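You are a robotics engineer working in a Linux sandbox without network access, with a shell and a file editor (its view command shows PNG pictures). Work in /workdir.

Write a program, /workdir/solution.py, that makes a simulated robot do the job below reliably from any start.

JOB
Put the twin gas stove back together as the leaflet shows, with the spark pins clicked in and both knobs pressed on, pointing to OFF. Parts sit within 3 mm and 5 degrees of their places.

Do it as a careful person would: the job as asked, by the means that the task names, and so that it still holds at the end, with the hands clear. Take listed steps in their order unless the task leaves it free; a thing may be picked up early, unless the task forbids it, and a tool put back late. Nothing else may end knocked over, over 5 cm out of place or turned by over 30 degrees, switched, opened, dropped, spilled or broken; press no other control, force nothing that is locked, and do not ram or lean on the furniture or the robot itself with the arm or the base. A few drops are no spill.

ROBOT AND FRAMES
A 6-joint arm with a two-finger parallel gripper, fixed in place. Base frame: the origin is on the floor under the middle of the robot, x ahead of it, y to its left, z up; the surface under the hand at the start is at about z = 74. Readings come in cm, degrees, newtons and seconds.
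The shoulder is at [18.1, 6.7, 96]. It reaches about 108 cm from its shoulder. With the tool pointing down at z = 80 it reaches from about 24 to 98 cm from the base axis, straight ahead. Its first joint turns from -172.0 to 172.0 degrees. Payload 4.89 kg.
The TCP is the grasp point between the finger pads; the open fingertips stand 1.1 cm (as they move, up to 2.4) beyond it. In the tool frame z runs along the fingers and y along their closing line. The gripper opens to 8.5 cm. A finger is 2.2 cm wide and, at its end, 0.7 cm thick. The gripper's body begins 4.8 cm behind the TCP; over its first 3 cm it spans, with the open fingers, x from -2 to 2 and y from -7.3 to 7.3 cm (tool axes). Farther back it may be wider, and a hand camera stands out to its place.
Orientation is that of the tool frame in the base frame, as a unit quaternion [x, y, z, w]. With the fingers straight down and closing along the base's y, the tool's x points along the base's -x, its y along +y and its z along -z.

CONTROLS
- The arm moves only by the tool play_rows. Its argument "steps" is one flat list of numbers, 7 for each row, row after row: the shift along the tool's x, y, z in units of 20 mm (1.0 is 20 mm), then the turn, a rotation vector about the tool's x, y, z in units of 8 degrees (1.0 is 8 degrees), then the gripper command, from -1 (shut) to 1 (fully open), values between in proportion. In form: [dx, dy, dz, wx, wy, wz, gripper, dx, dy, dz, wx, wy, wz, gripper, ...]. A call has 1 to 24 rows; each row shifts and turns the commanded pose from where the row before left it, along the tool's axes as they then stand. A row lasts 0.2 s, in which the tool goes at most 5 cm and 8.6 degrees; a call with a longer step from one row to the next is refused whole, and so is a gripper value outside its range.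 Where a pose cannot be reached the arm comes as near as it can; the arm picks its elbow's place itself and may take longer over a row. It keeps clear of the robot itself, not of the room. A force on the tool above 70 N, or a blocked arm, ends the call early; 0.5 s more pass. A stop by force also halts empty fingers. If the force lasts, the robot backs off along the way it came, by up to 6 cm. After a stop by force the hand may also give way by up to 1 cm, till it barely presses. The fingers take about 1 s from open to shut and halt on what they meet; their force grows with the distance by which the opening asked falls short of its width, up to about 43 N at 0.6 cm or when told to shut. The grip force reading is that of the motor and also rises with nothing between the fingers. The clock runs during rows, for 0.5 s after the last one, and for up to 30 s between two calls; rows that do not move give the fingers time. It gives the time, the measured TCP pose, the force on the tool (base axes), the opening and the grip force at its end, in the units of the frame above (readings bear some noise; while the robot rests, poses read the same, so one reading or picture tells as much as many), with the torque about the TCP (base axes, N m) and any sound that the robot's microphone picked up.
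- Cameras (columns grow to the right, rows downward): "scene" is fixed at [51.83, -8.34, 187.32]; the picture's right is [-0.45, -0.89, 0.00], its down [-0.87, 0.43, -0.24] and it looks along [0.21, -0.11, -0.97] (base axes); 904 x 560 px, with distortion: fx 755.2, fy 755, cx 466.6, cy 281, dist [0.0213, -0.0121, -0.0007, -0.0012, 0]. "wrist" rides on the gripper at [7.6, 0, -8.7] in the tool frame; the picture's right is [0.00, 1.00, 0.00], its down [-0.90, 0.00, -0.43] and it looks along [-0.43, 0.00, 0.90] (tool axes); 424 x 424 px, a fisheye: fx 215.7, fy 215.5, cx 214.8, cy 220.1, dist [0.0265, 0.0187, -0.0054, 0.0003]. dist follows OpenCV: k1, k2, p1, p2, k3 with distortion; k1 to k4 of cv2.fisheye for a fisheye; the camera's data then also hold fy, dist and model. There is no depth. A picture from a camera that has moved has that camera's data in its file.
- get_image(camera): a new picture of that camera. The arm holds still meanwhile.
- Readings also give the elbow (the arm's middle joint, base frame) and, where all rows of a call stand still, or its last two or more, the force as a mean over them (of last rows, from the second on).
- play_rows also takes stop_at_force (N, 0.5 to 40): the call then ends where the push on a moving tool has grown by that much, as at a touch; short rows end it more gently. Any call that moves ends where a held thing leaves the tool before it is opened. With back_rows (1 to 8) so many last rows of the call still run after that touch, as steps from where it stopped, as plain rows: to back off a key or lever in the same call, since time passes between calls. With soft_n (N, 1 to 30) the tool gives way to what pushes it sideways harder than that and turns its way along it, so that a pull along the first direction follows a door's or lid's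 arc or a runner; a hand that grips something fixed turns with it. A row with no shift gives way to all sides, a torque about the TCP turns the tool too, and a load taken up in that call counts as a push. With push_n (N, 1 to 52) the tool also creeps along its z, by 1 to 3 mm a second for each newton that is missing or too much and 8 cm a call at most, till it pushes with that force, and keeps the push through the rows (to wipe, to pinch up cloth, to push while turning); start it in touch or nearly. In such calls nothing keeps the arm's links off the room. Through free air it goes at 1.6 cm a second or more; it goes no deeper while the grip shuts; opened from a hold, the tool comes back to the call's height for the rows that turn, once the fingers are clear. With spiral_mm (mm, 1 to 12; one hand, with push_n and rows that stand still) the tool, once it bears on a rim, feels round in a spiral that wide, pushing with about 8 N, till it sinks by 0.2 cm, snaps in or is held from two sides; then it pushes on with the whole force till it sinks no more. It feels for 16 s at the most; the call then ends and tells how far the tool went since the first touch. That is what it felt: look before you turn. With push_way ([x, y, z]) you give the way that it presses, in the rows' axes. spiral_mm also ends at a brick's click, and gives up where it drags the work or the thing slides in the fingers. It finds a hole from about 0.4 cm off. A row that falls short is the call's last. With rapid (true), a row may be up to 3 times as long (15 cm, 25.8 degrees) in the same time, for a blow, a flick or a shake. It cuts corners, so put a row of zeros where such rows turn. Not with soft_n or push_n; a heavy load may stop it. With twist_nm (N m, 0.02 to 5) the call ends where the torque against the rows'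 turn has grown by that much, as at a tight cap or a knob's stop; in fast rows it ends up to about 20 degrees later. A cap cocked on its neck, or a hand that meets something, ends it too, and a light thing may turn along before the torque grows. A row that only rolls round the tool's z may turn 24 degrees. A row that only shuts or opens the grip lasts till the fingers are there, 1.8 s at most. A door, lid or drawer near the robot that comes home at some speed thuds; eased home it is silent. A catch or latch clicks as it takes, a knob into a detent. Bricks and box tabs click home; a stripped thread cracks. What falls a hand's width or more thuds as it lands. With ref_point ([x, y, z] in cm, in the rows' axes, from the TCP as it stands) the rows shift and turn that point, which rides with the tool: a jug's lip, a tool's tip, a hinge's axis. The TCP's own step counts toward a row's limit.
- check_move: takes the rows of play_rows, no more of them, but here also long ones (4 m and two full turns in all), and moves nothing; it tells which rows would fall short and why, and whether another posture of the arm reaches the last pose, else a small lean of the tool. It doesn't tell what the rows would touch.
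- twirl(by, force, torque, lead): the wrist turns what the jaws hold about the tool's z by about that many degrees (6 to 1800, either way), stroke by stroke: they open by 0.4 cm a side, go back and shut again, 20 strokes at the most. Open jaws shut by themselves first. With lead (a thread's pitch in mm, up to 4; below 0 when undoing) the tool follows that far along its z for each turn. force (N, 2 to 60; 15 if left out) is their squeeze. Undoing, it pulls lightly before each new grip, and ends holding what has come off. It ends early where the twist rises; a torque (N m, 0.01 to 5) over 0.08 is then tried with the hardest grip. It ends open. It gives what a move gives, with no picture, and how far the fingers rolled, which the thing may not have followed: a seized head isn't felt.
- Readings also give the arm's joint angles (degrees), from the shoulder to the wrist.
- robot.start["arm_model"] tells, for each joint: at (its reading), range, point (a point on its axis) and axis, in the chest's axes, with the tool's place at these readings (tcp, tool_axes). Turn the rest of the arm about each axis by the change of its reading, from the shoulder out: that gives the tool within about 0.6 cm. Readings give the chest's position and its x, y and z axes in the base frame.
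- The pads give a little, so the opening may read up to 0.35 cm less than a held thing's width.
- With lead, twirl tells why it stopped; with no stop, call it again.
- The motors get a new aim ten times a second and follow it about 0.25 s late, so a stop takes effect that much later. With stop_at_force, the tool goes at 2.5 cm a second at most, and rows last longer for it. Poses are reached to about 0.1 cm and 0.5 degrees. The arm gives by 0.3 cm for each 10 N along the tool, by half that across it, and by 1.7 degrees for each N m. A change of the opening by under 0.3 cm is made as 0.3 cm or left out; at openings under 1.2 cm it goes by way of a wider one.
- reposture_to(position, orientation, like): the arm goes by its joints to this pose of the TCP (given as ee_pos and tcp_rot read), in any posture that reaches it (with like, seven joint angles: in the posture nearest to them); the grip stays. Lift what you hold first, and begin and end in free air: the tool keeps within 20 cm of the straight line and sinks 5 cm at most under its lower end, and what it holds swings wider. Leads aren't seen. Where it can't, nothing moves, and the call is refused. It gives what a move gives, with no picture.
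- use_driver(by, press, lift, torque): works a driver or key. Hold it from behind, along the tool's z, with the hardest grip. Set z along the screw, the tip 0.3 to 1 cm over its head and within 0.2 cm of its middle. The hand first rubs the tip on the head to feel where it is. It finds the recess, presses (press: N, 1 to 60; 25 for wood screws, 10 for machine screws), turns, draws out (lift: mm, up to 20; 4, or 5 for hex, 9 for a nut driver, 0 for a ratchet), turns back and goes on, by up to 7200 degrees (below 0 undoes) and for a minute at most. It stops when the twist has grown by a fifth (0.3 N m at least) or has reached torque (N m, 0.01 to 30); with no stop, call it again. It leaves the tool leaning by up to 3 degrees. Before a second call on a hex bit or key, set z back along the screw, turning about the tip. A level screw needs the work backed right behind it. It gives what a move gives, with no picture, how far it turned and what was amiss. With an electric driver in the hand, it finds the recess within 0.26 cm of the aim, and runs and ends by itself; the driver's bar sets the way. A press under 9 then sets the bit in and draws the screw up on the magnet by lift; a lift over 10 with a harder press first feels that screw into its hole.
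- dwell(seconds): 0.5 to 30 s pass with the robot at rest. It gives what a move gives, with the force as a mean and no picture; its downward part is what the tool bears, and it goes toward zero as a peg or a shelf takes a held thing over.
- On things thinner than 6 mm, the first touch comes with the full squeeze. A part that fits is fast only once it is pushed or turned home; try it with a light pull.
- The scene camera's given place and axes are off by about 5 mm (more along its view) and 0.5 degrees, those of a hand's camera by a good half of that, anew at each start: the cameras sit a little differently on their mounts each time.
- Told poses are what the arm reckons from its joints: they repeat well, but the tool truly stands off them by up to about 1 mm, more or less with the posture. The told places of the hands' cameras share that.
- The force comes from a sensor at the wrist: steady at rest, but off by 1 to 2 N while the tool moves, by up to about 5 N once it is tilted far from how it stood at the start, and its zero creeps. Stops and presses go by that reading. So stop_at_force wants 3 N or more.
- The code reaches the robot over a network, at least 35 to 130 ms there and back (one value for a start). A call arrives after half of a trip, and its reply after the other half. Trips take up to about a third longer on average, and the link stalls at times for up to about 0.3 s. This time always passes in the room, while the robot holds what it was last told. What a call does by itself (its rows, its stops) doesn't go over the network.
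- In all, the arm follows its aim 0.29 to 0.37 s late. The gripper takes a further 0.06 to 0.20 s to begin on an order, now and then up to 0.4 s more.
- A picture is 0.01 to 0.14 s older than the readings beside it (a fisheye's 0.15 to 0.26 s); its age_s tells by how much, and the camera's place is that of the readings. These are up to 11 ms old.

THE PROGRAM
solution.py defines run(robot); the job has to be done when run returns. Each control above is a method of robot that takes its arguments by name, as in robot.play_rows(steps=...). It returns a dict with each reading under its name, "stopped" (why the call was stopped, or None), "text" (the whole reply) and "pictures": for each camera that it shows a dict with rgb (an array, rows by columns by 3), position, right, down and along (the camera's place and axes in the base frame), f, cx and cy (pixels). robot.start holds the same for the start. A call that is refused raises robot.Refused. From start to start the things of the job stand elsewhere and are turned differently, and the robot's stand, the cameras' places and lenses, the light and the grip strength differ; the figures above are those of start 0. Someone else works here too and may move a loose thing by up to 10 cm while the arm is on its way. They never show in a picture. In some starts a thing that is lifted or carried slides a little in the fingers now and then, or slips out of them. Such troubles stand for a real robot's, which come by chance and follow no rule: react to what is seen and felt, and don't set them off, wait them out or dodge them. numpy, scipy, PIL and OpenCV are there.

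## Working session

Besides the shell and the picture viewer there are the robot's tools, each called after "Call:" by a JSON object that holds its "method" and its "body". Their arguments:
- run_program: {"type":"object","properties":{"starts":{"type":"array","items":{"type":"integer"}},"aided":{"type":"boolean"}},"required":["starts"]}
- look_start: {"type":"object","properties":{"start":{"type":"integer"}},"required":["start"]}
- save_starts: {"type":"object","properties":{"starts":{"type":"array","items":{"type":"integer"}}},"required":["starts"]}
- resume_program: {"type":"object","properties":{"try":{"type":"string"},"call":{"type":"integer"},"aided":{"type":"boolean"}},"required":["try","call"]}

Start 0 reads:
time: 0.0
ee_pos: [40.45, -34.35, 112.4]
tcp_rot: [0.0, 1.0, 0.0, 0.0]
contact_force: [0.0, 0.0, 0.0]
wrist_torque: [0.0, 0.0, 0.0]
opening: 8.53
gripper_force: 0.1
joint angles: [-60.9, -3.2, 0.0, 95.9, 92.7, 90.0, -60.9]
elbow: [5.4, 2.41, 138.39]
chest position: [-0.02, 0.02, 96.01]
chest axes: [[1.0, 0.0, 0.0], [0.0, 1.0, 0.0], [0.0, 0.0, 1.0]]
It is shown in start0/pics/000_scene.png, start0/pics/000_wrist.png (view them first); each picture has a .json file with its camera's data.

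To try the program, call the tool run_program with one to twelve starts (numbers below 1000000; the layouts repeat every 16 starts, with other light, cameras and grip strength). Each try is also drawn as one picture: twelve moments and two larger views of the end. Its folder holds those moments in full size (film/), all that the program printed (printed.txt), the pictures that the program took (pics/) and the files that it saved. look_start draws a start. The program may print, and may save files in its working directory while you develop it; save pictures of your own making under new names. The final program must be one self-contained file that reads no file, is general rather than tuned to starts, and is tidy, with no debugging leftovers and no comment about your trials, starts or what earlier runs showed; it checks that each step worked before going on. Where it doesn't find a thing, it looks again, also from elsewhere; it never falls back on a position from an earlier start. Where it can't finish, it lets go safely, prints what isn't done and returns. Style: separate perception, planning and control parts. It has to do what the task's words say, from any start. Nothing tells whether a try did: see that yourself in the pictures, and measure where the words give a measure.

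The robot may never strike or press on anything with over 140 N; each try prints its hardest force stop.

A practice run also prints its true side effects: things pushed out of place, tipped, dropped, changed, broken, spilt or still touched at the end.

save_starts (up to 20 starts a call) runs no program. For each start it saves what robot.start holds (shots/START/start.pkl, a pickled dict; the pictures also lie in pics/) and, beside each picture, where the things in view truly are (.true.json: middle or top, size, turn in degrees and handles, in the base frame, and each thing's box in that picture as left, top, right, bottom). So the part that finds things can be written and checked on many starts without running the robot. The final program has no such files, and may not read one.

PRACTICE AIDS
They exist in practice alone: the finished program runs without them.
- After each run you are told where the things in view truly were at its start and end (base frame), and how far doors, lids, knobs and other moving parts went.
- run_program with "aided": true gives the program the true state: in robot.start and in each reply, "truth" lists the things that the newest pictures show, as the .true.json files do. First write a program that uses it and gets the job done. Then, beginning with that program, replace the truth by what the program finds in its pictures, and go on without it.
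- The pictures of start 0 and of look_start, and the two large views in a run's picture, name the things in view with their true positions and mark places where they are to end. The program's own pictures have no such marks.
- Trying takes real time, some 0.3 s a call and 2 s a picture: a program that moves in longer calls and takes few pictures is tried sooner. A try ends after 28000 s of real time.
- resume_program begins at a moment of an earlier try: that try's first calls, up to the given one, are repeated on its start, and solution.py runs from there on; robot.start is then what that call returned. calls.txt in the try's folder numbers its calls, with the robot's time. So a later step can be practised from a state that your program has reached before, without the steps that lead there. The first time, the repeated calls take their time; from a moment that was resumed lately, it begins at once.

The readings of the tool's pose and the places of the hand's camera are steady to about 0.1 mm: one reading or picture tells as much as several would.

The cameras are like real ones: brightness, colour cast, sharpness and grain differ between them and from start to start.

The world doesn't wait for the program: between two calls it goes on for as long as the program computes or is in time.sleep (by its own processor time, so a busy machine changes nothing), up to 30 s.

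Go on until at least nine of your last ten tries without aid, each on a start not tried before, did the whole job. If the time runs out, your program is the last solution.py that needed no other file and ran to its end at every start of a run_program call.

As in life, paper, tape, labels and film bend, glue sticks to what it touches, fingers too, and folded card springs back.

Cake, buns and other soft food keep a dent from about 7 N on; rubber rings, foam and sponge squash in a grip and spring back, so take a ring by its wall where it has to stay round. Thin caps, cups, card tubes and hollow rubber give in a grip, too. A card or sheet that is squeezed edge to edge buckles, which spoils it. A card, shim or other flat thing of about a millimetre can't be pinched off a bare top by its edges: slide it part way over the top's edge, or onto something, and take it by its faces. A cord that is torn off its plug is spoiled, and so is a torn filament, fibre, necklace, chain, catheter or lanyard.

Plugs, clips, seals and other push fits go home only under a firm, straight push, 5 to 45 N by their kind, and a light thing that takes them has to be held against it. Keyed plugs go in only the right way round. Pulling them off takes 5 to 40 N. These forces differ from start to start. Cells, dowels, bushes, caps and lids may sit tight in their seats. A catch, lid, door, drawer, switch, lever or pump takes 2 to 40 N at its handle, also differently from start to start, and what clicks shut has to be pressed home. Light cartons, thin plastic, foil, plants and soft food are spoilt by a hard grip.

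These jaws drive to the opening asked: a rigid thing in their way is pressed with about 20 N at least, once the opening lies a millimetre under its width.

```bash
cd /workdir; ls -laR . | head -50; cat start0/pics/*.json; nproc; free -g; python3 -V
```

```text
.:
total 16
drwxr-xr-x  4 agent agent 4096 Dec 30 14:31 .
drwxr-xr-x 22 root  root  4096 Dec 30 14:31 ..
drwxr-xr-x  2 agent agent 4096 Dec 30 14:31 pics
drwxr-xr-x  3 agent agent 4096 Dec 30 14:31 start0

./pics:
total 8
drwxr-xr-x 2 agent agent 4096 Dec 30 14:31 .
drwxr-xr-x 4 agent agent 4096 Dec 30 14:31 ..

./start0:
total 12
drwxr-xr-x 3 agent agent 4096 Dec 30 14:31 .
drwxr-xr-x 4 agent agent 4096 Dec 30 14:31 ..
drwxr-xr-x 2 agent agent 4096 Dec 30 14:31 pics

./start0/pics:
total 1072
drwxr-xr-x 2 agent agent   4096 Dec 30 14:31 .
drwxr-xr-x 3 agent agent   4096 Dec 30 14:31 ..
-rw-r--r-- 1 agent agent    274 Jan  1  1970 000_scene.json
-rw-r--r-- 1 agent agent 822960 Jan  1  1970 000_scene.png
-rw-r--r-- 1 agent agent    272 Jan  1  1970 000_wrist.json
-rw-r--r-- 1 agent agent 253992 Jan  1  1970 000_wrist.png
{"position": [51.83, -8.34, 187.32], "right": [-0.4472, -0.8944, 0.0], "down": [-0.8684, 0.4342, -0.2393], "along": [0.214, -0.107, -0.971], "f": 755.2, "cx": 466.6, "cy": 281.0, "fy": 755.0, "dist": [0.0213, -0.0121, -0.0007, -0.0012, 0], "model": "radial", "age_s": 0.036}{"position": [32.81, -34.41, 121.04], "right": [-0.0004, 1.0, -0.0008], "down": [0.9022, 0.0008, 0.4313], "along": [0.4313, -0.0007, -0.9022], "f": 215.7, "cx": 214.8, "cy": 220.1, "fy": 215.5, "dist": [0.0265, 0.0187, -0.0054, 0.0003], "model": "fisheye", "age_s": 0.208}2
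               total        used        free      shared  buff/cache   available
Mem:               3           0           3           0           0           3
Swap:              0           0           0
Python 3.13.15
```

View /workdir/start0/pics/000_scene.png

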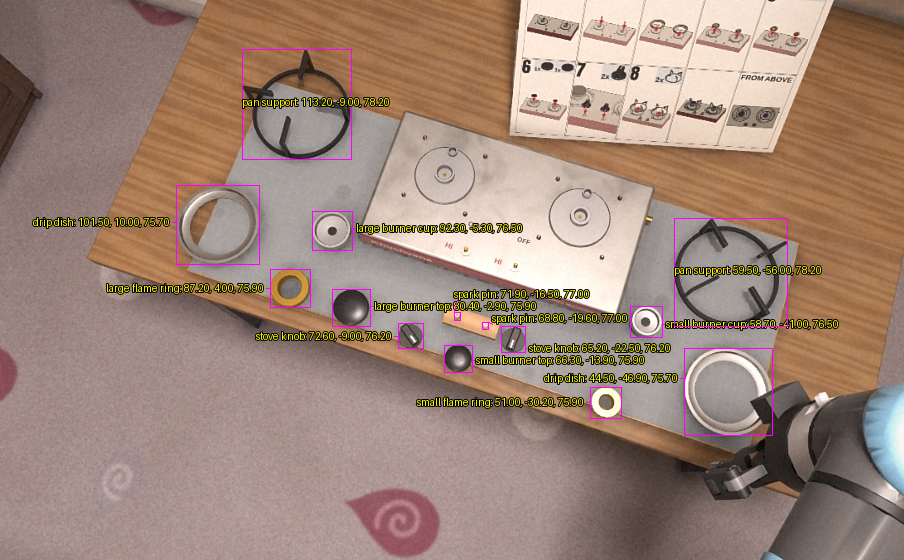

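View /workdir/start0/pics/000_wrist.png

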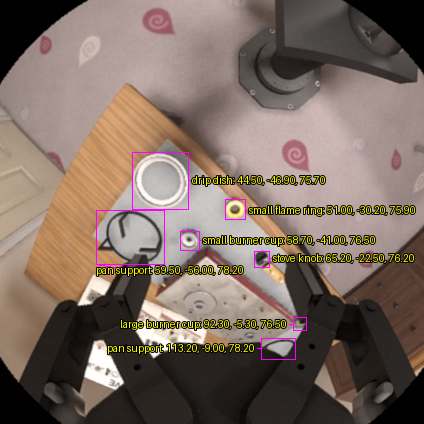

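Call:
{"method": "save_starts", "body": {"starts": [0,1,2,3,4,5,6,7,8,9,10,11,12,13,14,15]}}

```text
shots/0: start.pkl, pics/000_scene.true.json, pics/000_wrist.true.json
shots/1: start.pkl, pics/000_scene.true.json, pics/000_wrist.true.json
shots/2: start.pkl, pics/000_scene.true.json, pics/000_wrist.true.json
shots/3: start.pkl, pics/000_scene.true.json, pics/000_wrist.true.json
shots/4: start.pkl, pics/000_scene.true.json, pics/000_wrist.true.json
shots/5: start.pkl, pics/000_scene.true.json, pics/000_wrist.true.json
shots/6: start.pkl, pics/000_scene.true.json, pics/000_wrist.true.json
shots/7: start.pkl, pics/000_scene.true.json, pics/000_wrist.true.json
shots/8: start.pkl, pics/000_scene.true.json, pics/000_wrist.true.json
shots/9: start.pkl, pics/000_scene.true.json, pics/000_wrist.true.json
shots/10: start.pkl, pics/000_scene.true.json, pics/000_wrist.true.json
shots/11: start.pkl, pics/000_scene.true.json, pics/000_wrist.true.json
shots/12: start.pkl, pics/000_scene.true.json, pics/000_wrist.true.json
shots/13: start.pkl, pics/000_scene.true.json, pics/000_wrist.true.json
shots/14: start.pkl, pics/000_scene.true.json, pics/000_wrist.true.json
shots/15: start.pkl, pics/000_scene.true.json, pics/000_wrist.true.json
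```

```bash
cd /workdir; ls -R shots/0; cat shots/0/pics/000_scene.true.json; echo; python3 -c "
import pickle
d=pickle.load(open('shots/0/start.pkl','rb'))
for k,v in d.items():
    if k=='pictures':
        for c,p in v.items(): print(c,{a:(b if a!='rgb' else b.shape) for a,b in p.items()})
    else: print(k,repr(v))
"; pip list 2>/dev/null
```

```text
shots/0:
pics
start.pkl

shots/0/pics:
000_scene.json
000_scene.png
000_scene.true.json
000_wrist.json
000_wrist.png
000_wrist.true.json
{"time_s": 0.0, "things": [{"name": "drip dish", "centre": [101.5, 10.0, 75.7], "size": [12.5, 12.5, 1.3], "yaw": -141.0, "tilt": 0, "foot_top_z": [75.1, 76.4], "box": [176, 185, 259, 264]}, {"name": "large burner cup", "centre": [92.3, -5.3, 76.5], "size": [5.8, 5.8, 2.9], "yaw": -135.0, "tilt": 0, "foot_top_z": [75.1, 78.0], "box": [312, 211, 352, 250]}, {"name": "large flame ring", "centre": [87.2, 4.0, 75.9], "size": [5.8, 5.8, 1.7], "yaw": 149.0, "tilt": 0, "foot_top_z": [75.1, 76.8], "box": [270, 269, 310, 307]}, {"name": "large burner top", "centre": [80.4, -2.9, 75.9], "size": [5.4, 5.4, 1.6], "yaw": -54.0, "tilt": 0, "foot_top_z": [75.1, 76.7], "box": [332, 289, 370, 326]}, {"name": "pan support", "centre": [113.2, -9.0, 78.2], "size": [15.6, 15.6, 6.2], "yaw": 97.0, "tilt": 0, "foot_top_z": [75.1, 81.3], "box": [242, 49, 351, 159]}, {"name": "drip dish", "centre": [44.5, -46.9, 75.7], "size": [12.5, 12.5, 1.3], "yaw": -37.0, "tilt": 0, "foot_top_z": [75.1, 76.4], "box": [684, 348, 772, 435]}, {"name": "small burner cup", "centre": [58.7, -41.0, 76.5], "size": [4.4, 4.4, 2.9], "yaw": -135.0, "tilt": 0, "foot_top_z": [75.1, 78.0], "box": [630, 306, 662, 337]}, {"name": "small flame ring", "centre": [51.0, -30.2, 75.9], "size": [4.4, 4.4, 1.7], "yaw": 71.0, "tilt": 0, "foot_top_z":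 [75.1, 76.8], "box": [590, 387, 621, 418]}, {"name": "small burner top", "centre": [66.3, -13.9, 75.9], "size": [4.0, 4.0, 1.6], "yaw": 46.0, "tilt": 0, "foot_top_z": [75.1, 76.7], "box": [444, 345, 472, 372]}, {"name": "pan support", "centre": [59.5, -56.0, 78.2], "size": [15.6, 15.6, 6.2], "yaw": -135.0, "tilt": 0, "foot_top_z": [75.1, 81.3], "box": [674, 218, 787, 326]}, {"name": "spark pin", "centre": [71.9, -16.5, 77.0], "size": [0.8, 0.8, 3.8], "yaw": -135.0, "tilt": 0, "foot_top_z": [75.1, 78.9], "box": [454, 312, 460, 320]}, {"name": "stove knob", "centre": [72.6, -9.0, 76.2], "size": [3.6, 3.6, 2.2], "yaw": 100.0, "tilt": 0, "foot_top_z": [75.1, 77.3], "box": [398, 323, 423, 348]}, {"name": "spark pin", "centre": [68.8, -19.6, 77.0], "size": [0.8, 0.8, 3.8], "yaw": -135.0, "tilt": 0, "foot_top_z": [75.1, 78.9], "box": [482, 322, 488, 329]}, {"name": "stove knob", "centre": [65.2, -22.5, 76.2], "size": [3.6, 3.6, 2.2], "yaw": 42.0, "tilt": 0, "foot_top_z": [75.1, 77.3], "box": [501, 326, 525, 352]}]}
stopped None
text 'time: 0.0\nee_pos: [40.45, -34.35, 112.4]\ntcp_rot: [0.0, 1.0, 0.0, 0.0]\ncontact_force: [0.0, 0.0, 0.0]\nwrist_torque: [0.0, 0.0, 0.0]\nopening: 8.53\ngripper_force: 0.1\njoint angles: [-60.9, -3.2, 0.0, 95.9, 92.7, 90.0, -60.9]\nelbow: [5.4, 2.41, 138.39]\nchest position: [-0.02, 0.02, 96.01]\nchest axes: [[1.0, 0.0, 0.0], [0.0, 1.0, 0.0], [0.0, 0.0, 1.0]]'
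time 0.0
ee_pos [40.45, -34.35, 112.4]
tcp_rot [0.0, 1.0, 0.0, 0.0]
contact_force [0.0, 0.0, 0.0]
wrist_torque [0.0, 0.0, 0.0]
opening 8.53
gripper_force 0.1
joint angles [-60.9, -3.2, 0.0, 95.9, 92.7, 90.0, -60.9]
elbow [5.4, 2.41, 138.39]
chest position [-0.02, 0.02, 96.01]
chest axes [[1.0, 0.0, 0.0], [0.0, 1.0, 0.0], [0.0, 0.0, 1.0]]
scene {'position': array([ 51.83,  -8.34, 187.32]), 'right': array([-0.4472, -0.8944,  0.    ]), 'down': array([-0.8684,  0.4342, -0.2393]), 'along': array([ 0.214, -0.107, -0.971]), 'f': 755.2, 'cx': 466.6, 'cy': 281.0, 'fy': 755.0, 'dist': array([ 0.0213, -0.0121, -0.0007, -0.0012,  0.    ]), 'model': 'radial', 'age_s': 0.036, 'rgb': (560, 904, 3)}
wrist {'position': array([ 32.81, -34.41, 121.04]), 'right': array([-4.e-04,  1.e+00, -8.e-04]), 'down': array([9.022e-01, 8.000e-04, 4.313e-01]), 'along': array([ 4.313e-01, -7.000e-04, -9.022e-01]), 'f': 215.7, 'cx': 214.8, 'cy': 220.1, 'fy': 215.5, 'dist': array([ 0.0265,  0.0187, -0.0054,  0.0003]), 'model': 'fisheye', 'age_s': 0.208, 'rgb': (424, 424, 3)}
arm_model {'at': [-60.9, -3.24, 0.0, 95.92, 92.71, 89.99, -60.89], 'range': [[-170.0, 170.0], [-95.0, 112.0], [0.0, 0.0], [2.0, 164.0], [-66.0, 273.0], [-170.0, 170.0], [-175.0, 175.0]], 'point': [[6.0, 0.0, 0.0], [18.06, 6.71, 0.0], [18.06, 6.71, 0.0], [5.44, 2.44, 42.43], [24.49, -31.77, 40.6], [35.58, -25.6, 40.6], [40.45, -34.34, 30.61]], 'axis': [[0.0, 0.0, 1.0], [0.8738, 0.4863, 0.0], [0.0, 0.0, 0.0], [0.8738, 0.4863, 0.0], [-0.8738, -0.4863, 0.0], [-0.4863, 0.8738, -0.0006], [0.0004, -0.0004, -1.0]], 'slides': [False, False, False, False, False, False, False], 'tcp': [40.46, -34.35, 16.4], 'tool_axes': [[-1.0, 0.0001, -0.0004], [0.0001, 1.0, -0.0004], [0.0004, -0.0004, -1.0]]}
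```

```bash
cd /workdir; mkdir -p v; python3 -c "
import cv2,numpy as np
for g in range(4):
    ims=[cv2.imread(f'shots/{i}/pics/000_scene.png') for i in range(4*g,4*g+4)]
    print([i.shape for i in ims])
    ims=[cv2.resize(i,(904,560)) for i in ims]
    cv2.imwrite(f'v/m{g}.png',np.vstack([np.hstack(ims[:2]),np.hstack(ims[2:])]))
"
```

```text
[(560, 904, 3), (560, 904, 3), (560, 904, 3), (560, 904, 3)]
[(560, 904, 3), (560, 904, 3), (560, 904, 3), (560, 904, 3)]
[(560, 904, 3), (560, 904, 3), (560, 904, 3), (560, 904, 3)]
[(560, 904, 3), (560, 904, 3), (560, 904, 3), (560, 904, 3)]
```

View /workdir/v/m0.png

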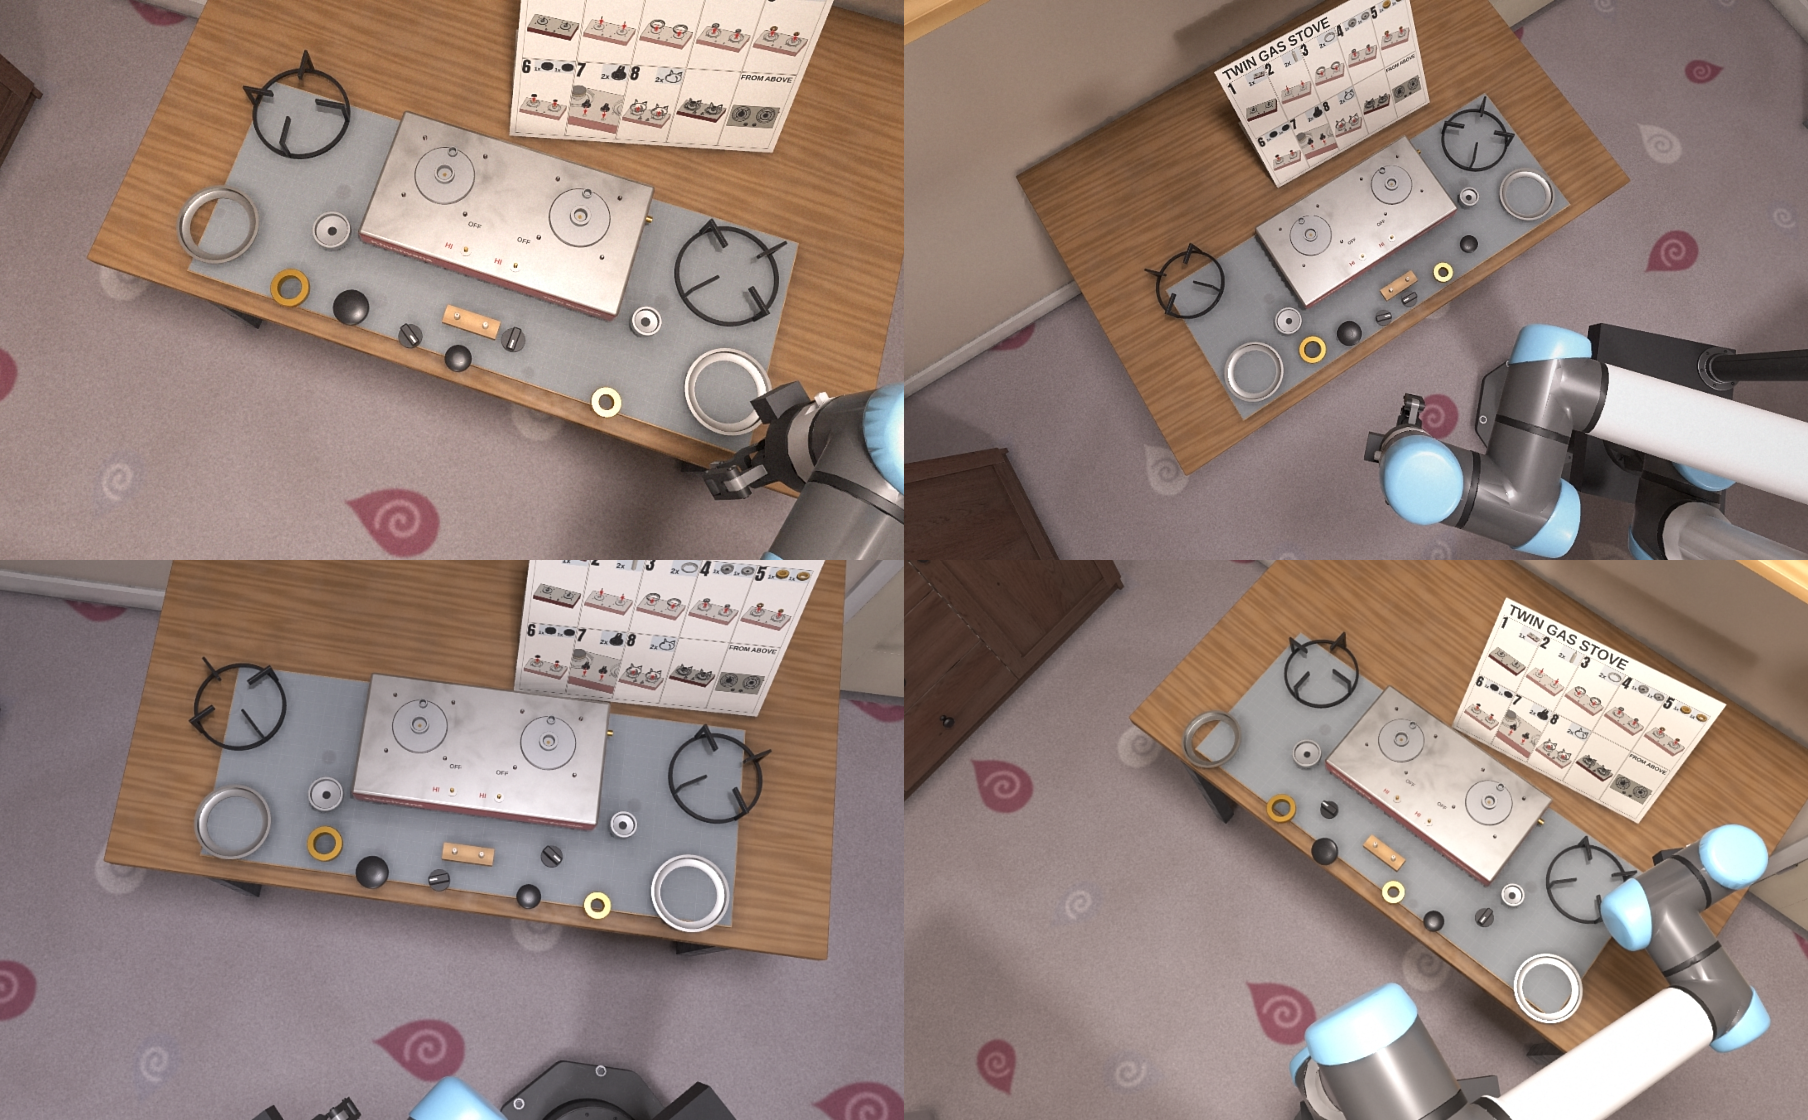

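View /workdir/v/m1.png

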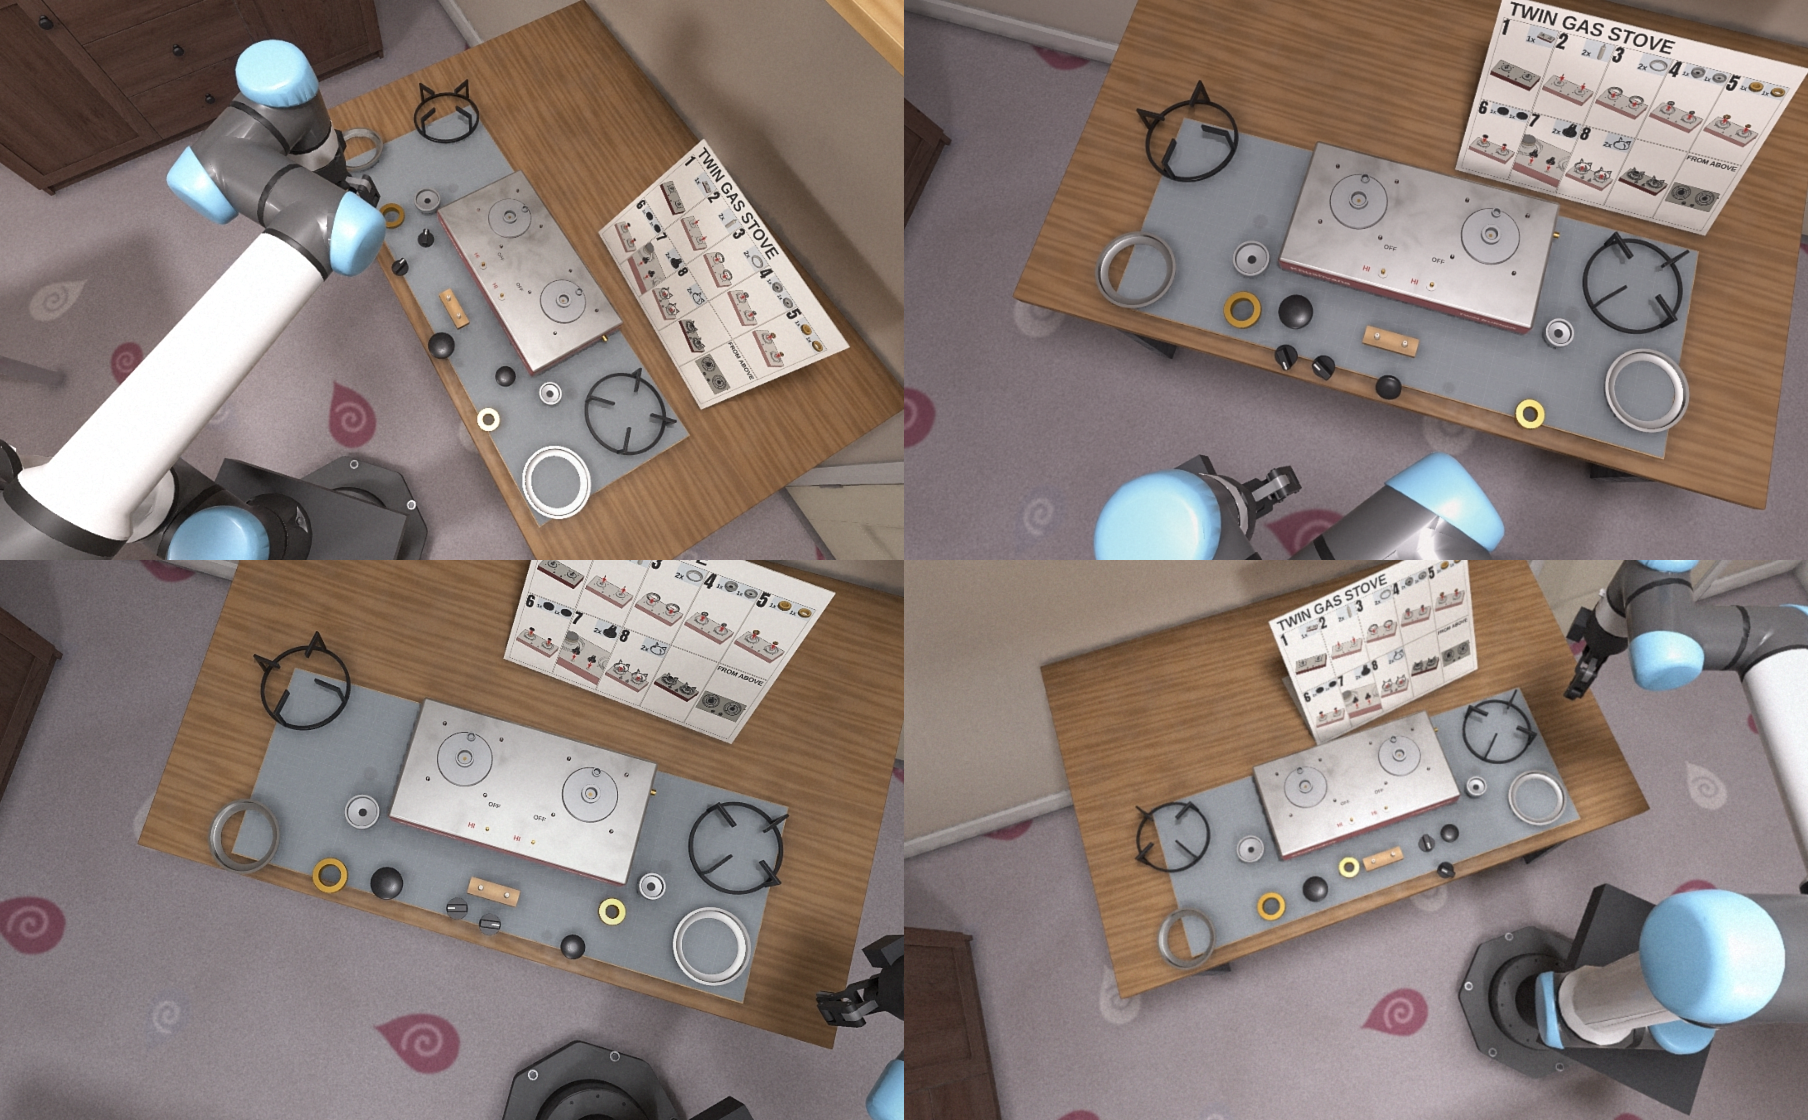

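View /workdir/v/m2.png

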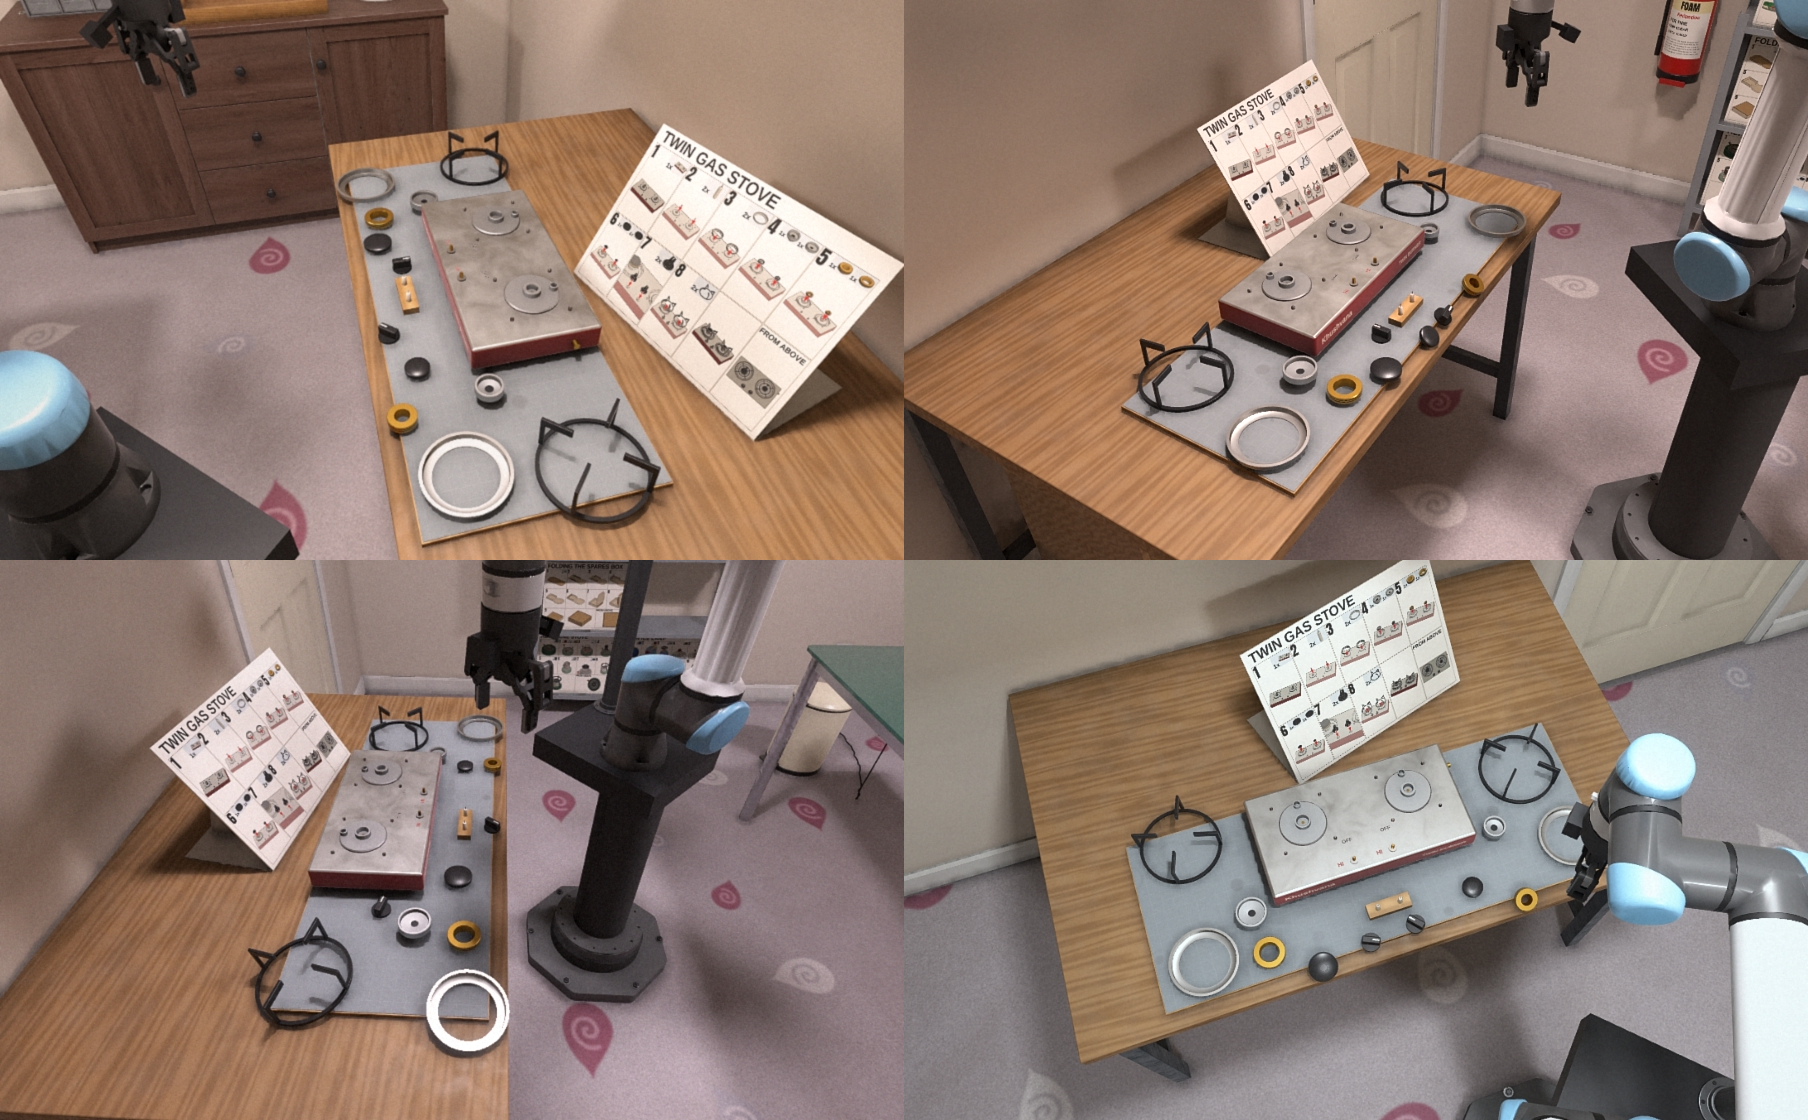

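View /workdir/v/m3.png

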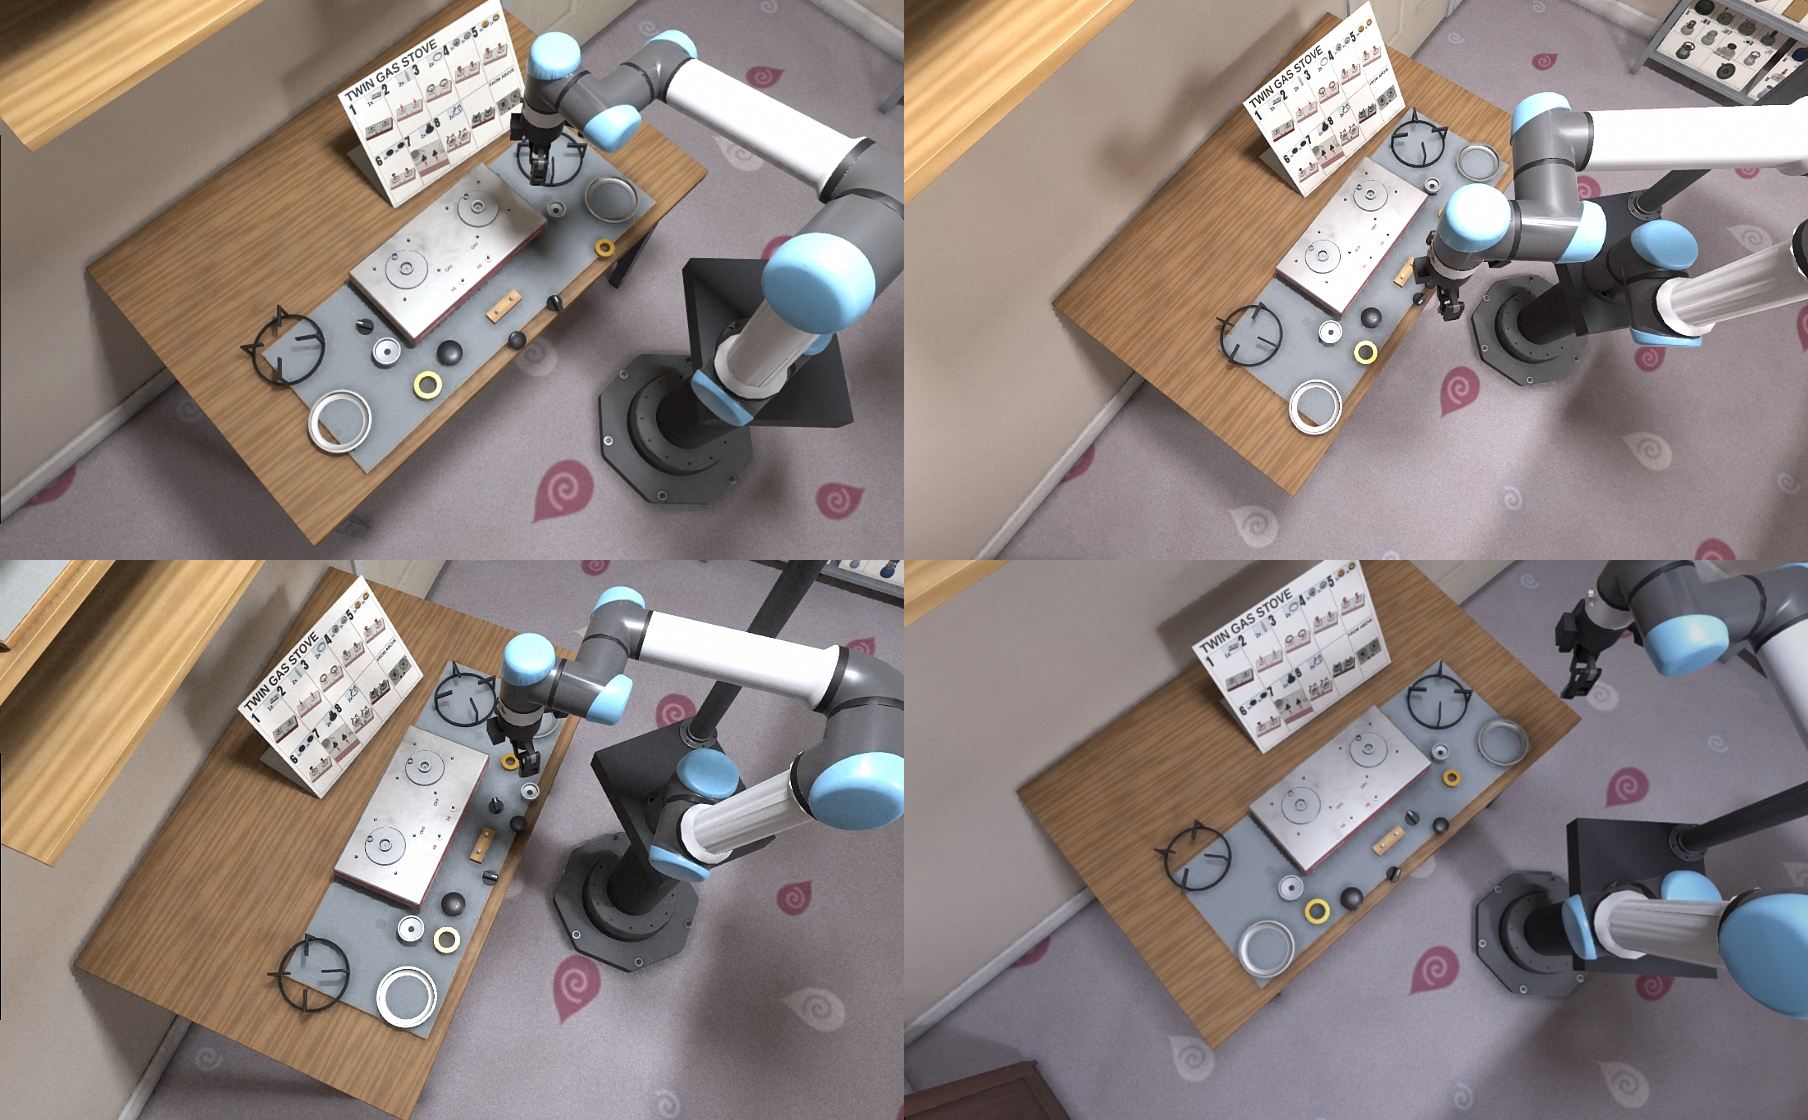

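```bash
cd /workdir; python3 -c "
import cv2,numpy as np,json,pickle
im=cv2.imread('shots/5/pics/000_scene.png')
src=np.float32([[598,-5],[908,68],[802,236],[552,170]])
M=cv2.getPerspectiveTransform(src,np.float32([[0,0],[1600,0],[1600,1100],[0,1100]]))
cv2.imwrite('v/leaf.png',cv2.warpPerspective(im,M,(1600,1100),flags=cv2.INTER_CUBIC))
for i in range(16):
    t=json.load(open(f'shots/{i}/pics/000_scene.true.json'))
    d=pickle.load(open(f'shots/{i}/start.pkl','rb'))
    print(i,d['ee_pos'],d['tcp_rot'],d['joint angles'],d['chest position'],d['scene']['position'],d['scene']['f'],d['wrist']['f'],d['wrist']['cx'],d['wrist']['cy'],d['wrist']['dist'])
    print('   ',[(x['name'].replace('burner ','').replace('flame ',''),x['centre'],x['yaw']) for x in t['things'] if x['name'] in ('pan support','spark pin','drip dish')])
"
```

```text
Traceback (most recent call last):
  File "<string>", line 10, in <module>
    print(i,d['ee_pos'],d['tcp_rot'],d['joint angles'],d['chest position'],d['scene']['position'],d['scene']['f'],d['wrist']['f'],d['wrist']['cx'],d['wrist']['cy'],d['wrist']['dist'])
                                                                           ~^^^^^^^^^
KeyError: 'scene'
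```

View /workdir/v/leaf.png

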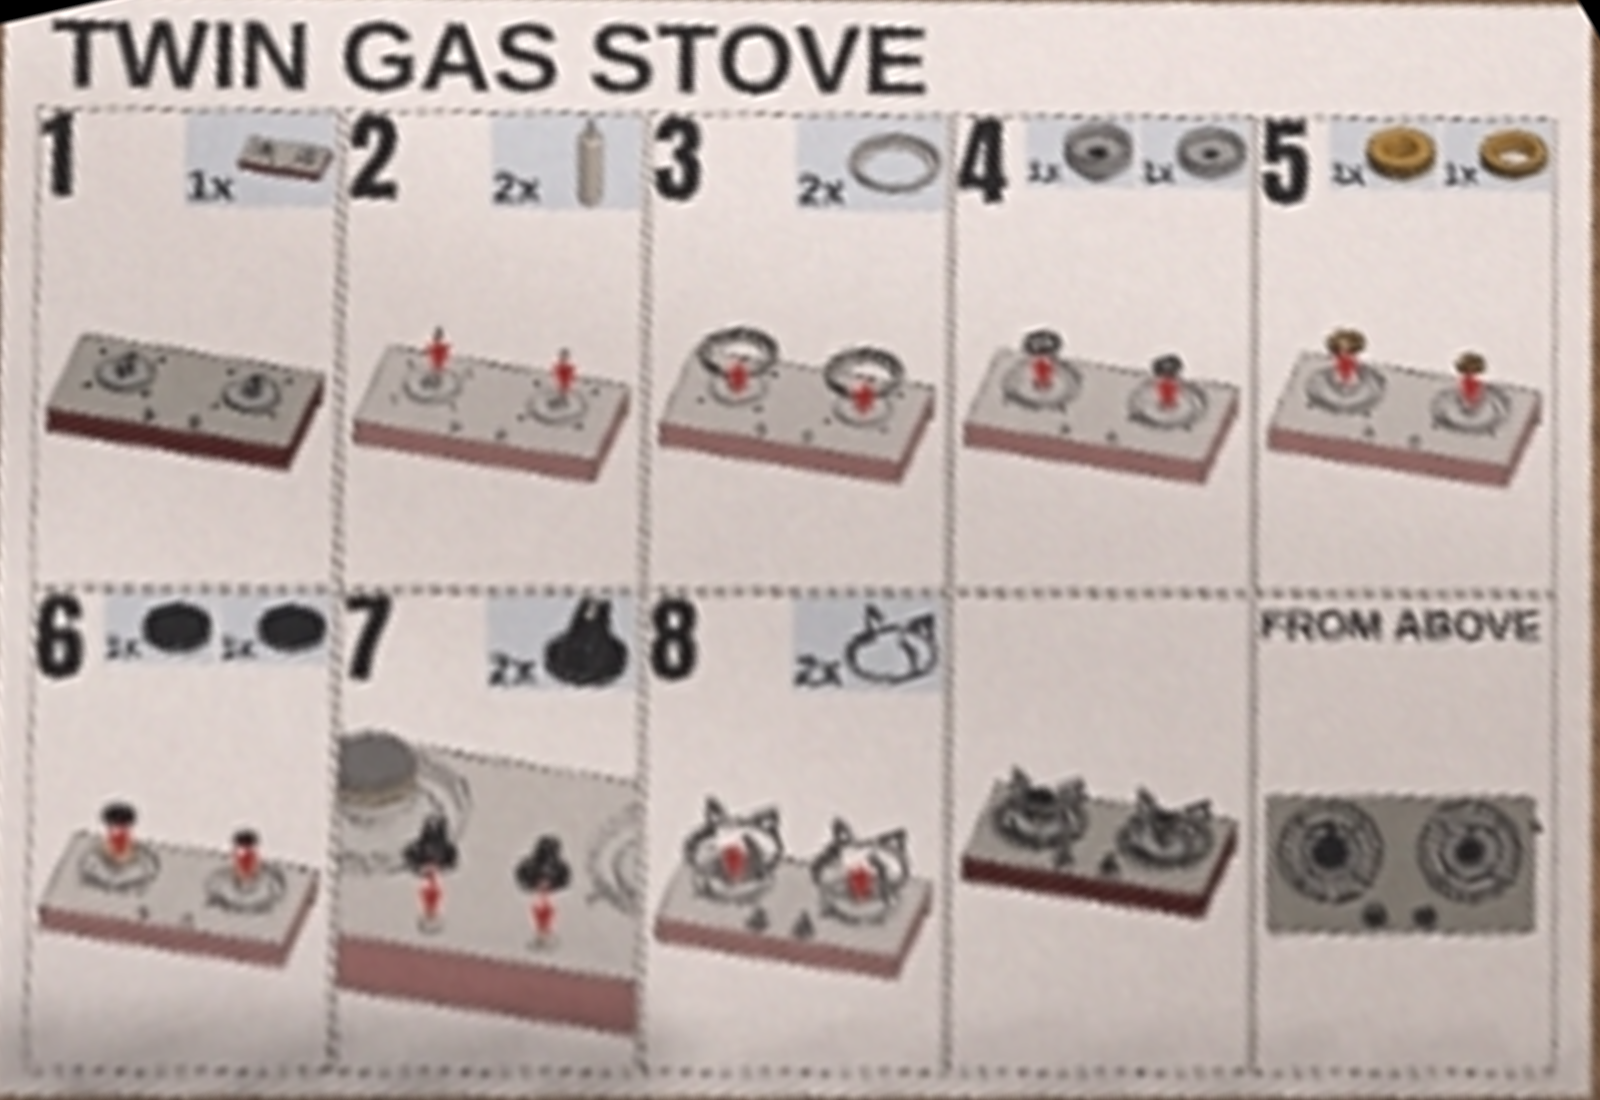

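Call:
{"method": "look_start", "body": {"start": 5}}

```text
time: 0.0
ee_pos: [53.88, 19.1, 110.71]
tcp_rot: [0.0, 1.0, 0.0, -0.001]
contact_force: [0.0, 0.0, 0.0]
wrist_torque: [0.0, 0.0, 0.0]
opening: 8.53
gripper_force: 0.0
joint angles: [6.7, 1.0, 0.0, 94.2, 95.1, 90.0, 6.7]
elbow: [6.71, 0.82, 138.49]
chest position: [-0.01, -0.01, 96.0]
chest axes: [[1.0, 0.0, 0.0], [0.0, 1.0, 0.0], [0.0, 0.0, 1.0]]
pictures: runs/002_start5/pics/000_scene.png, runs/002_start5/pics/000_wrist.png
```

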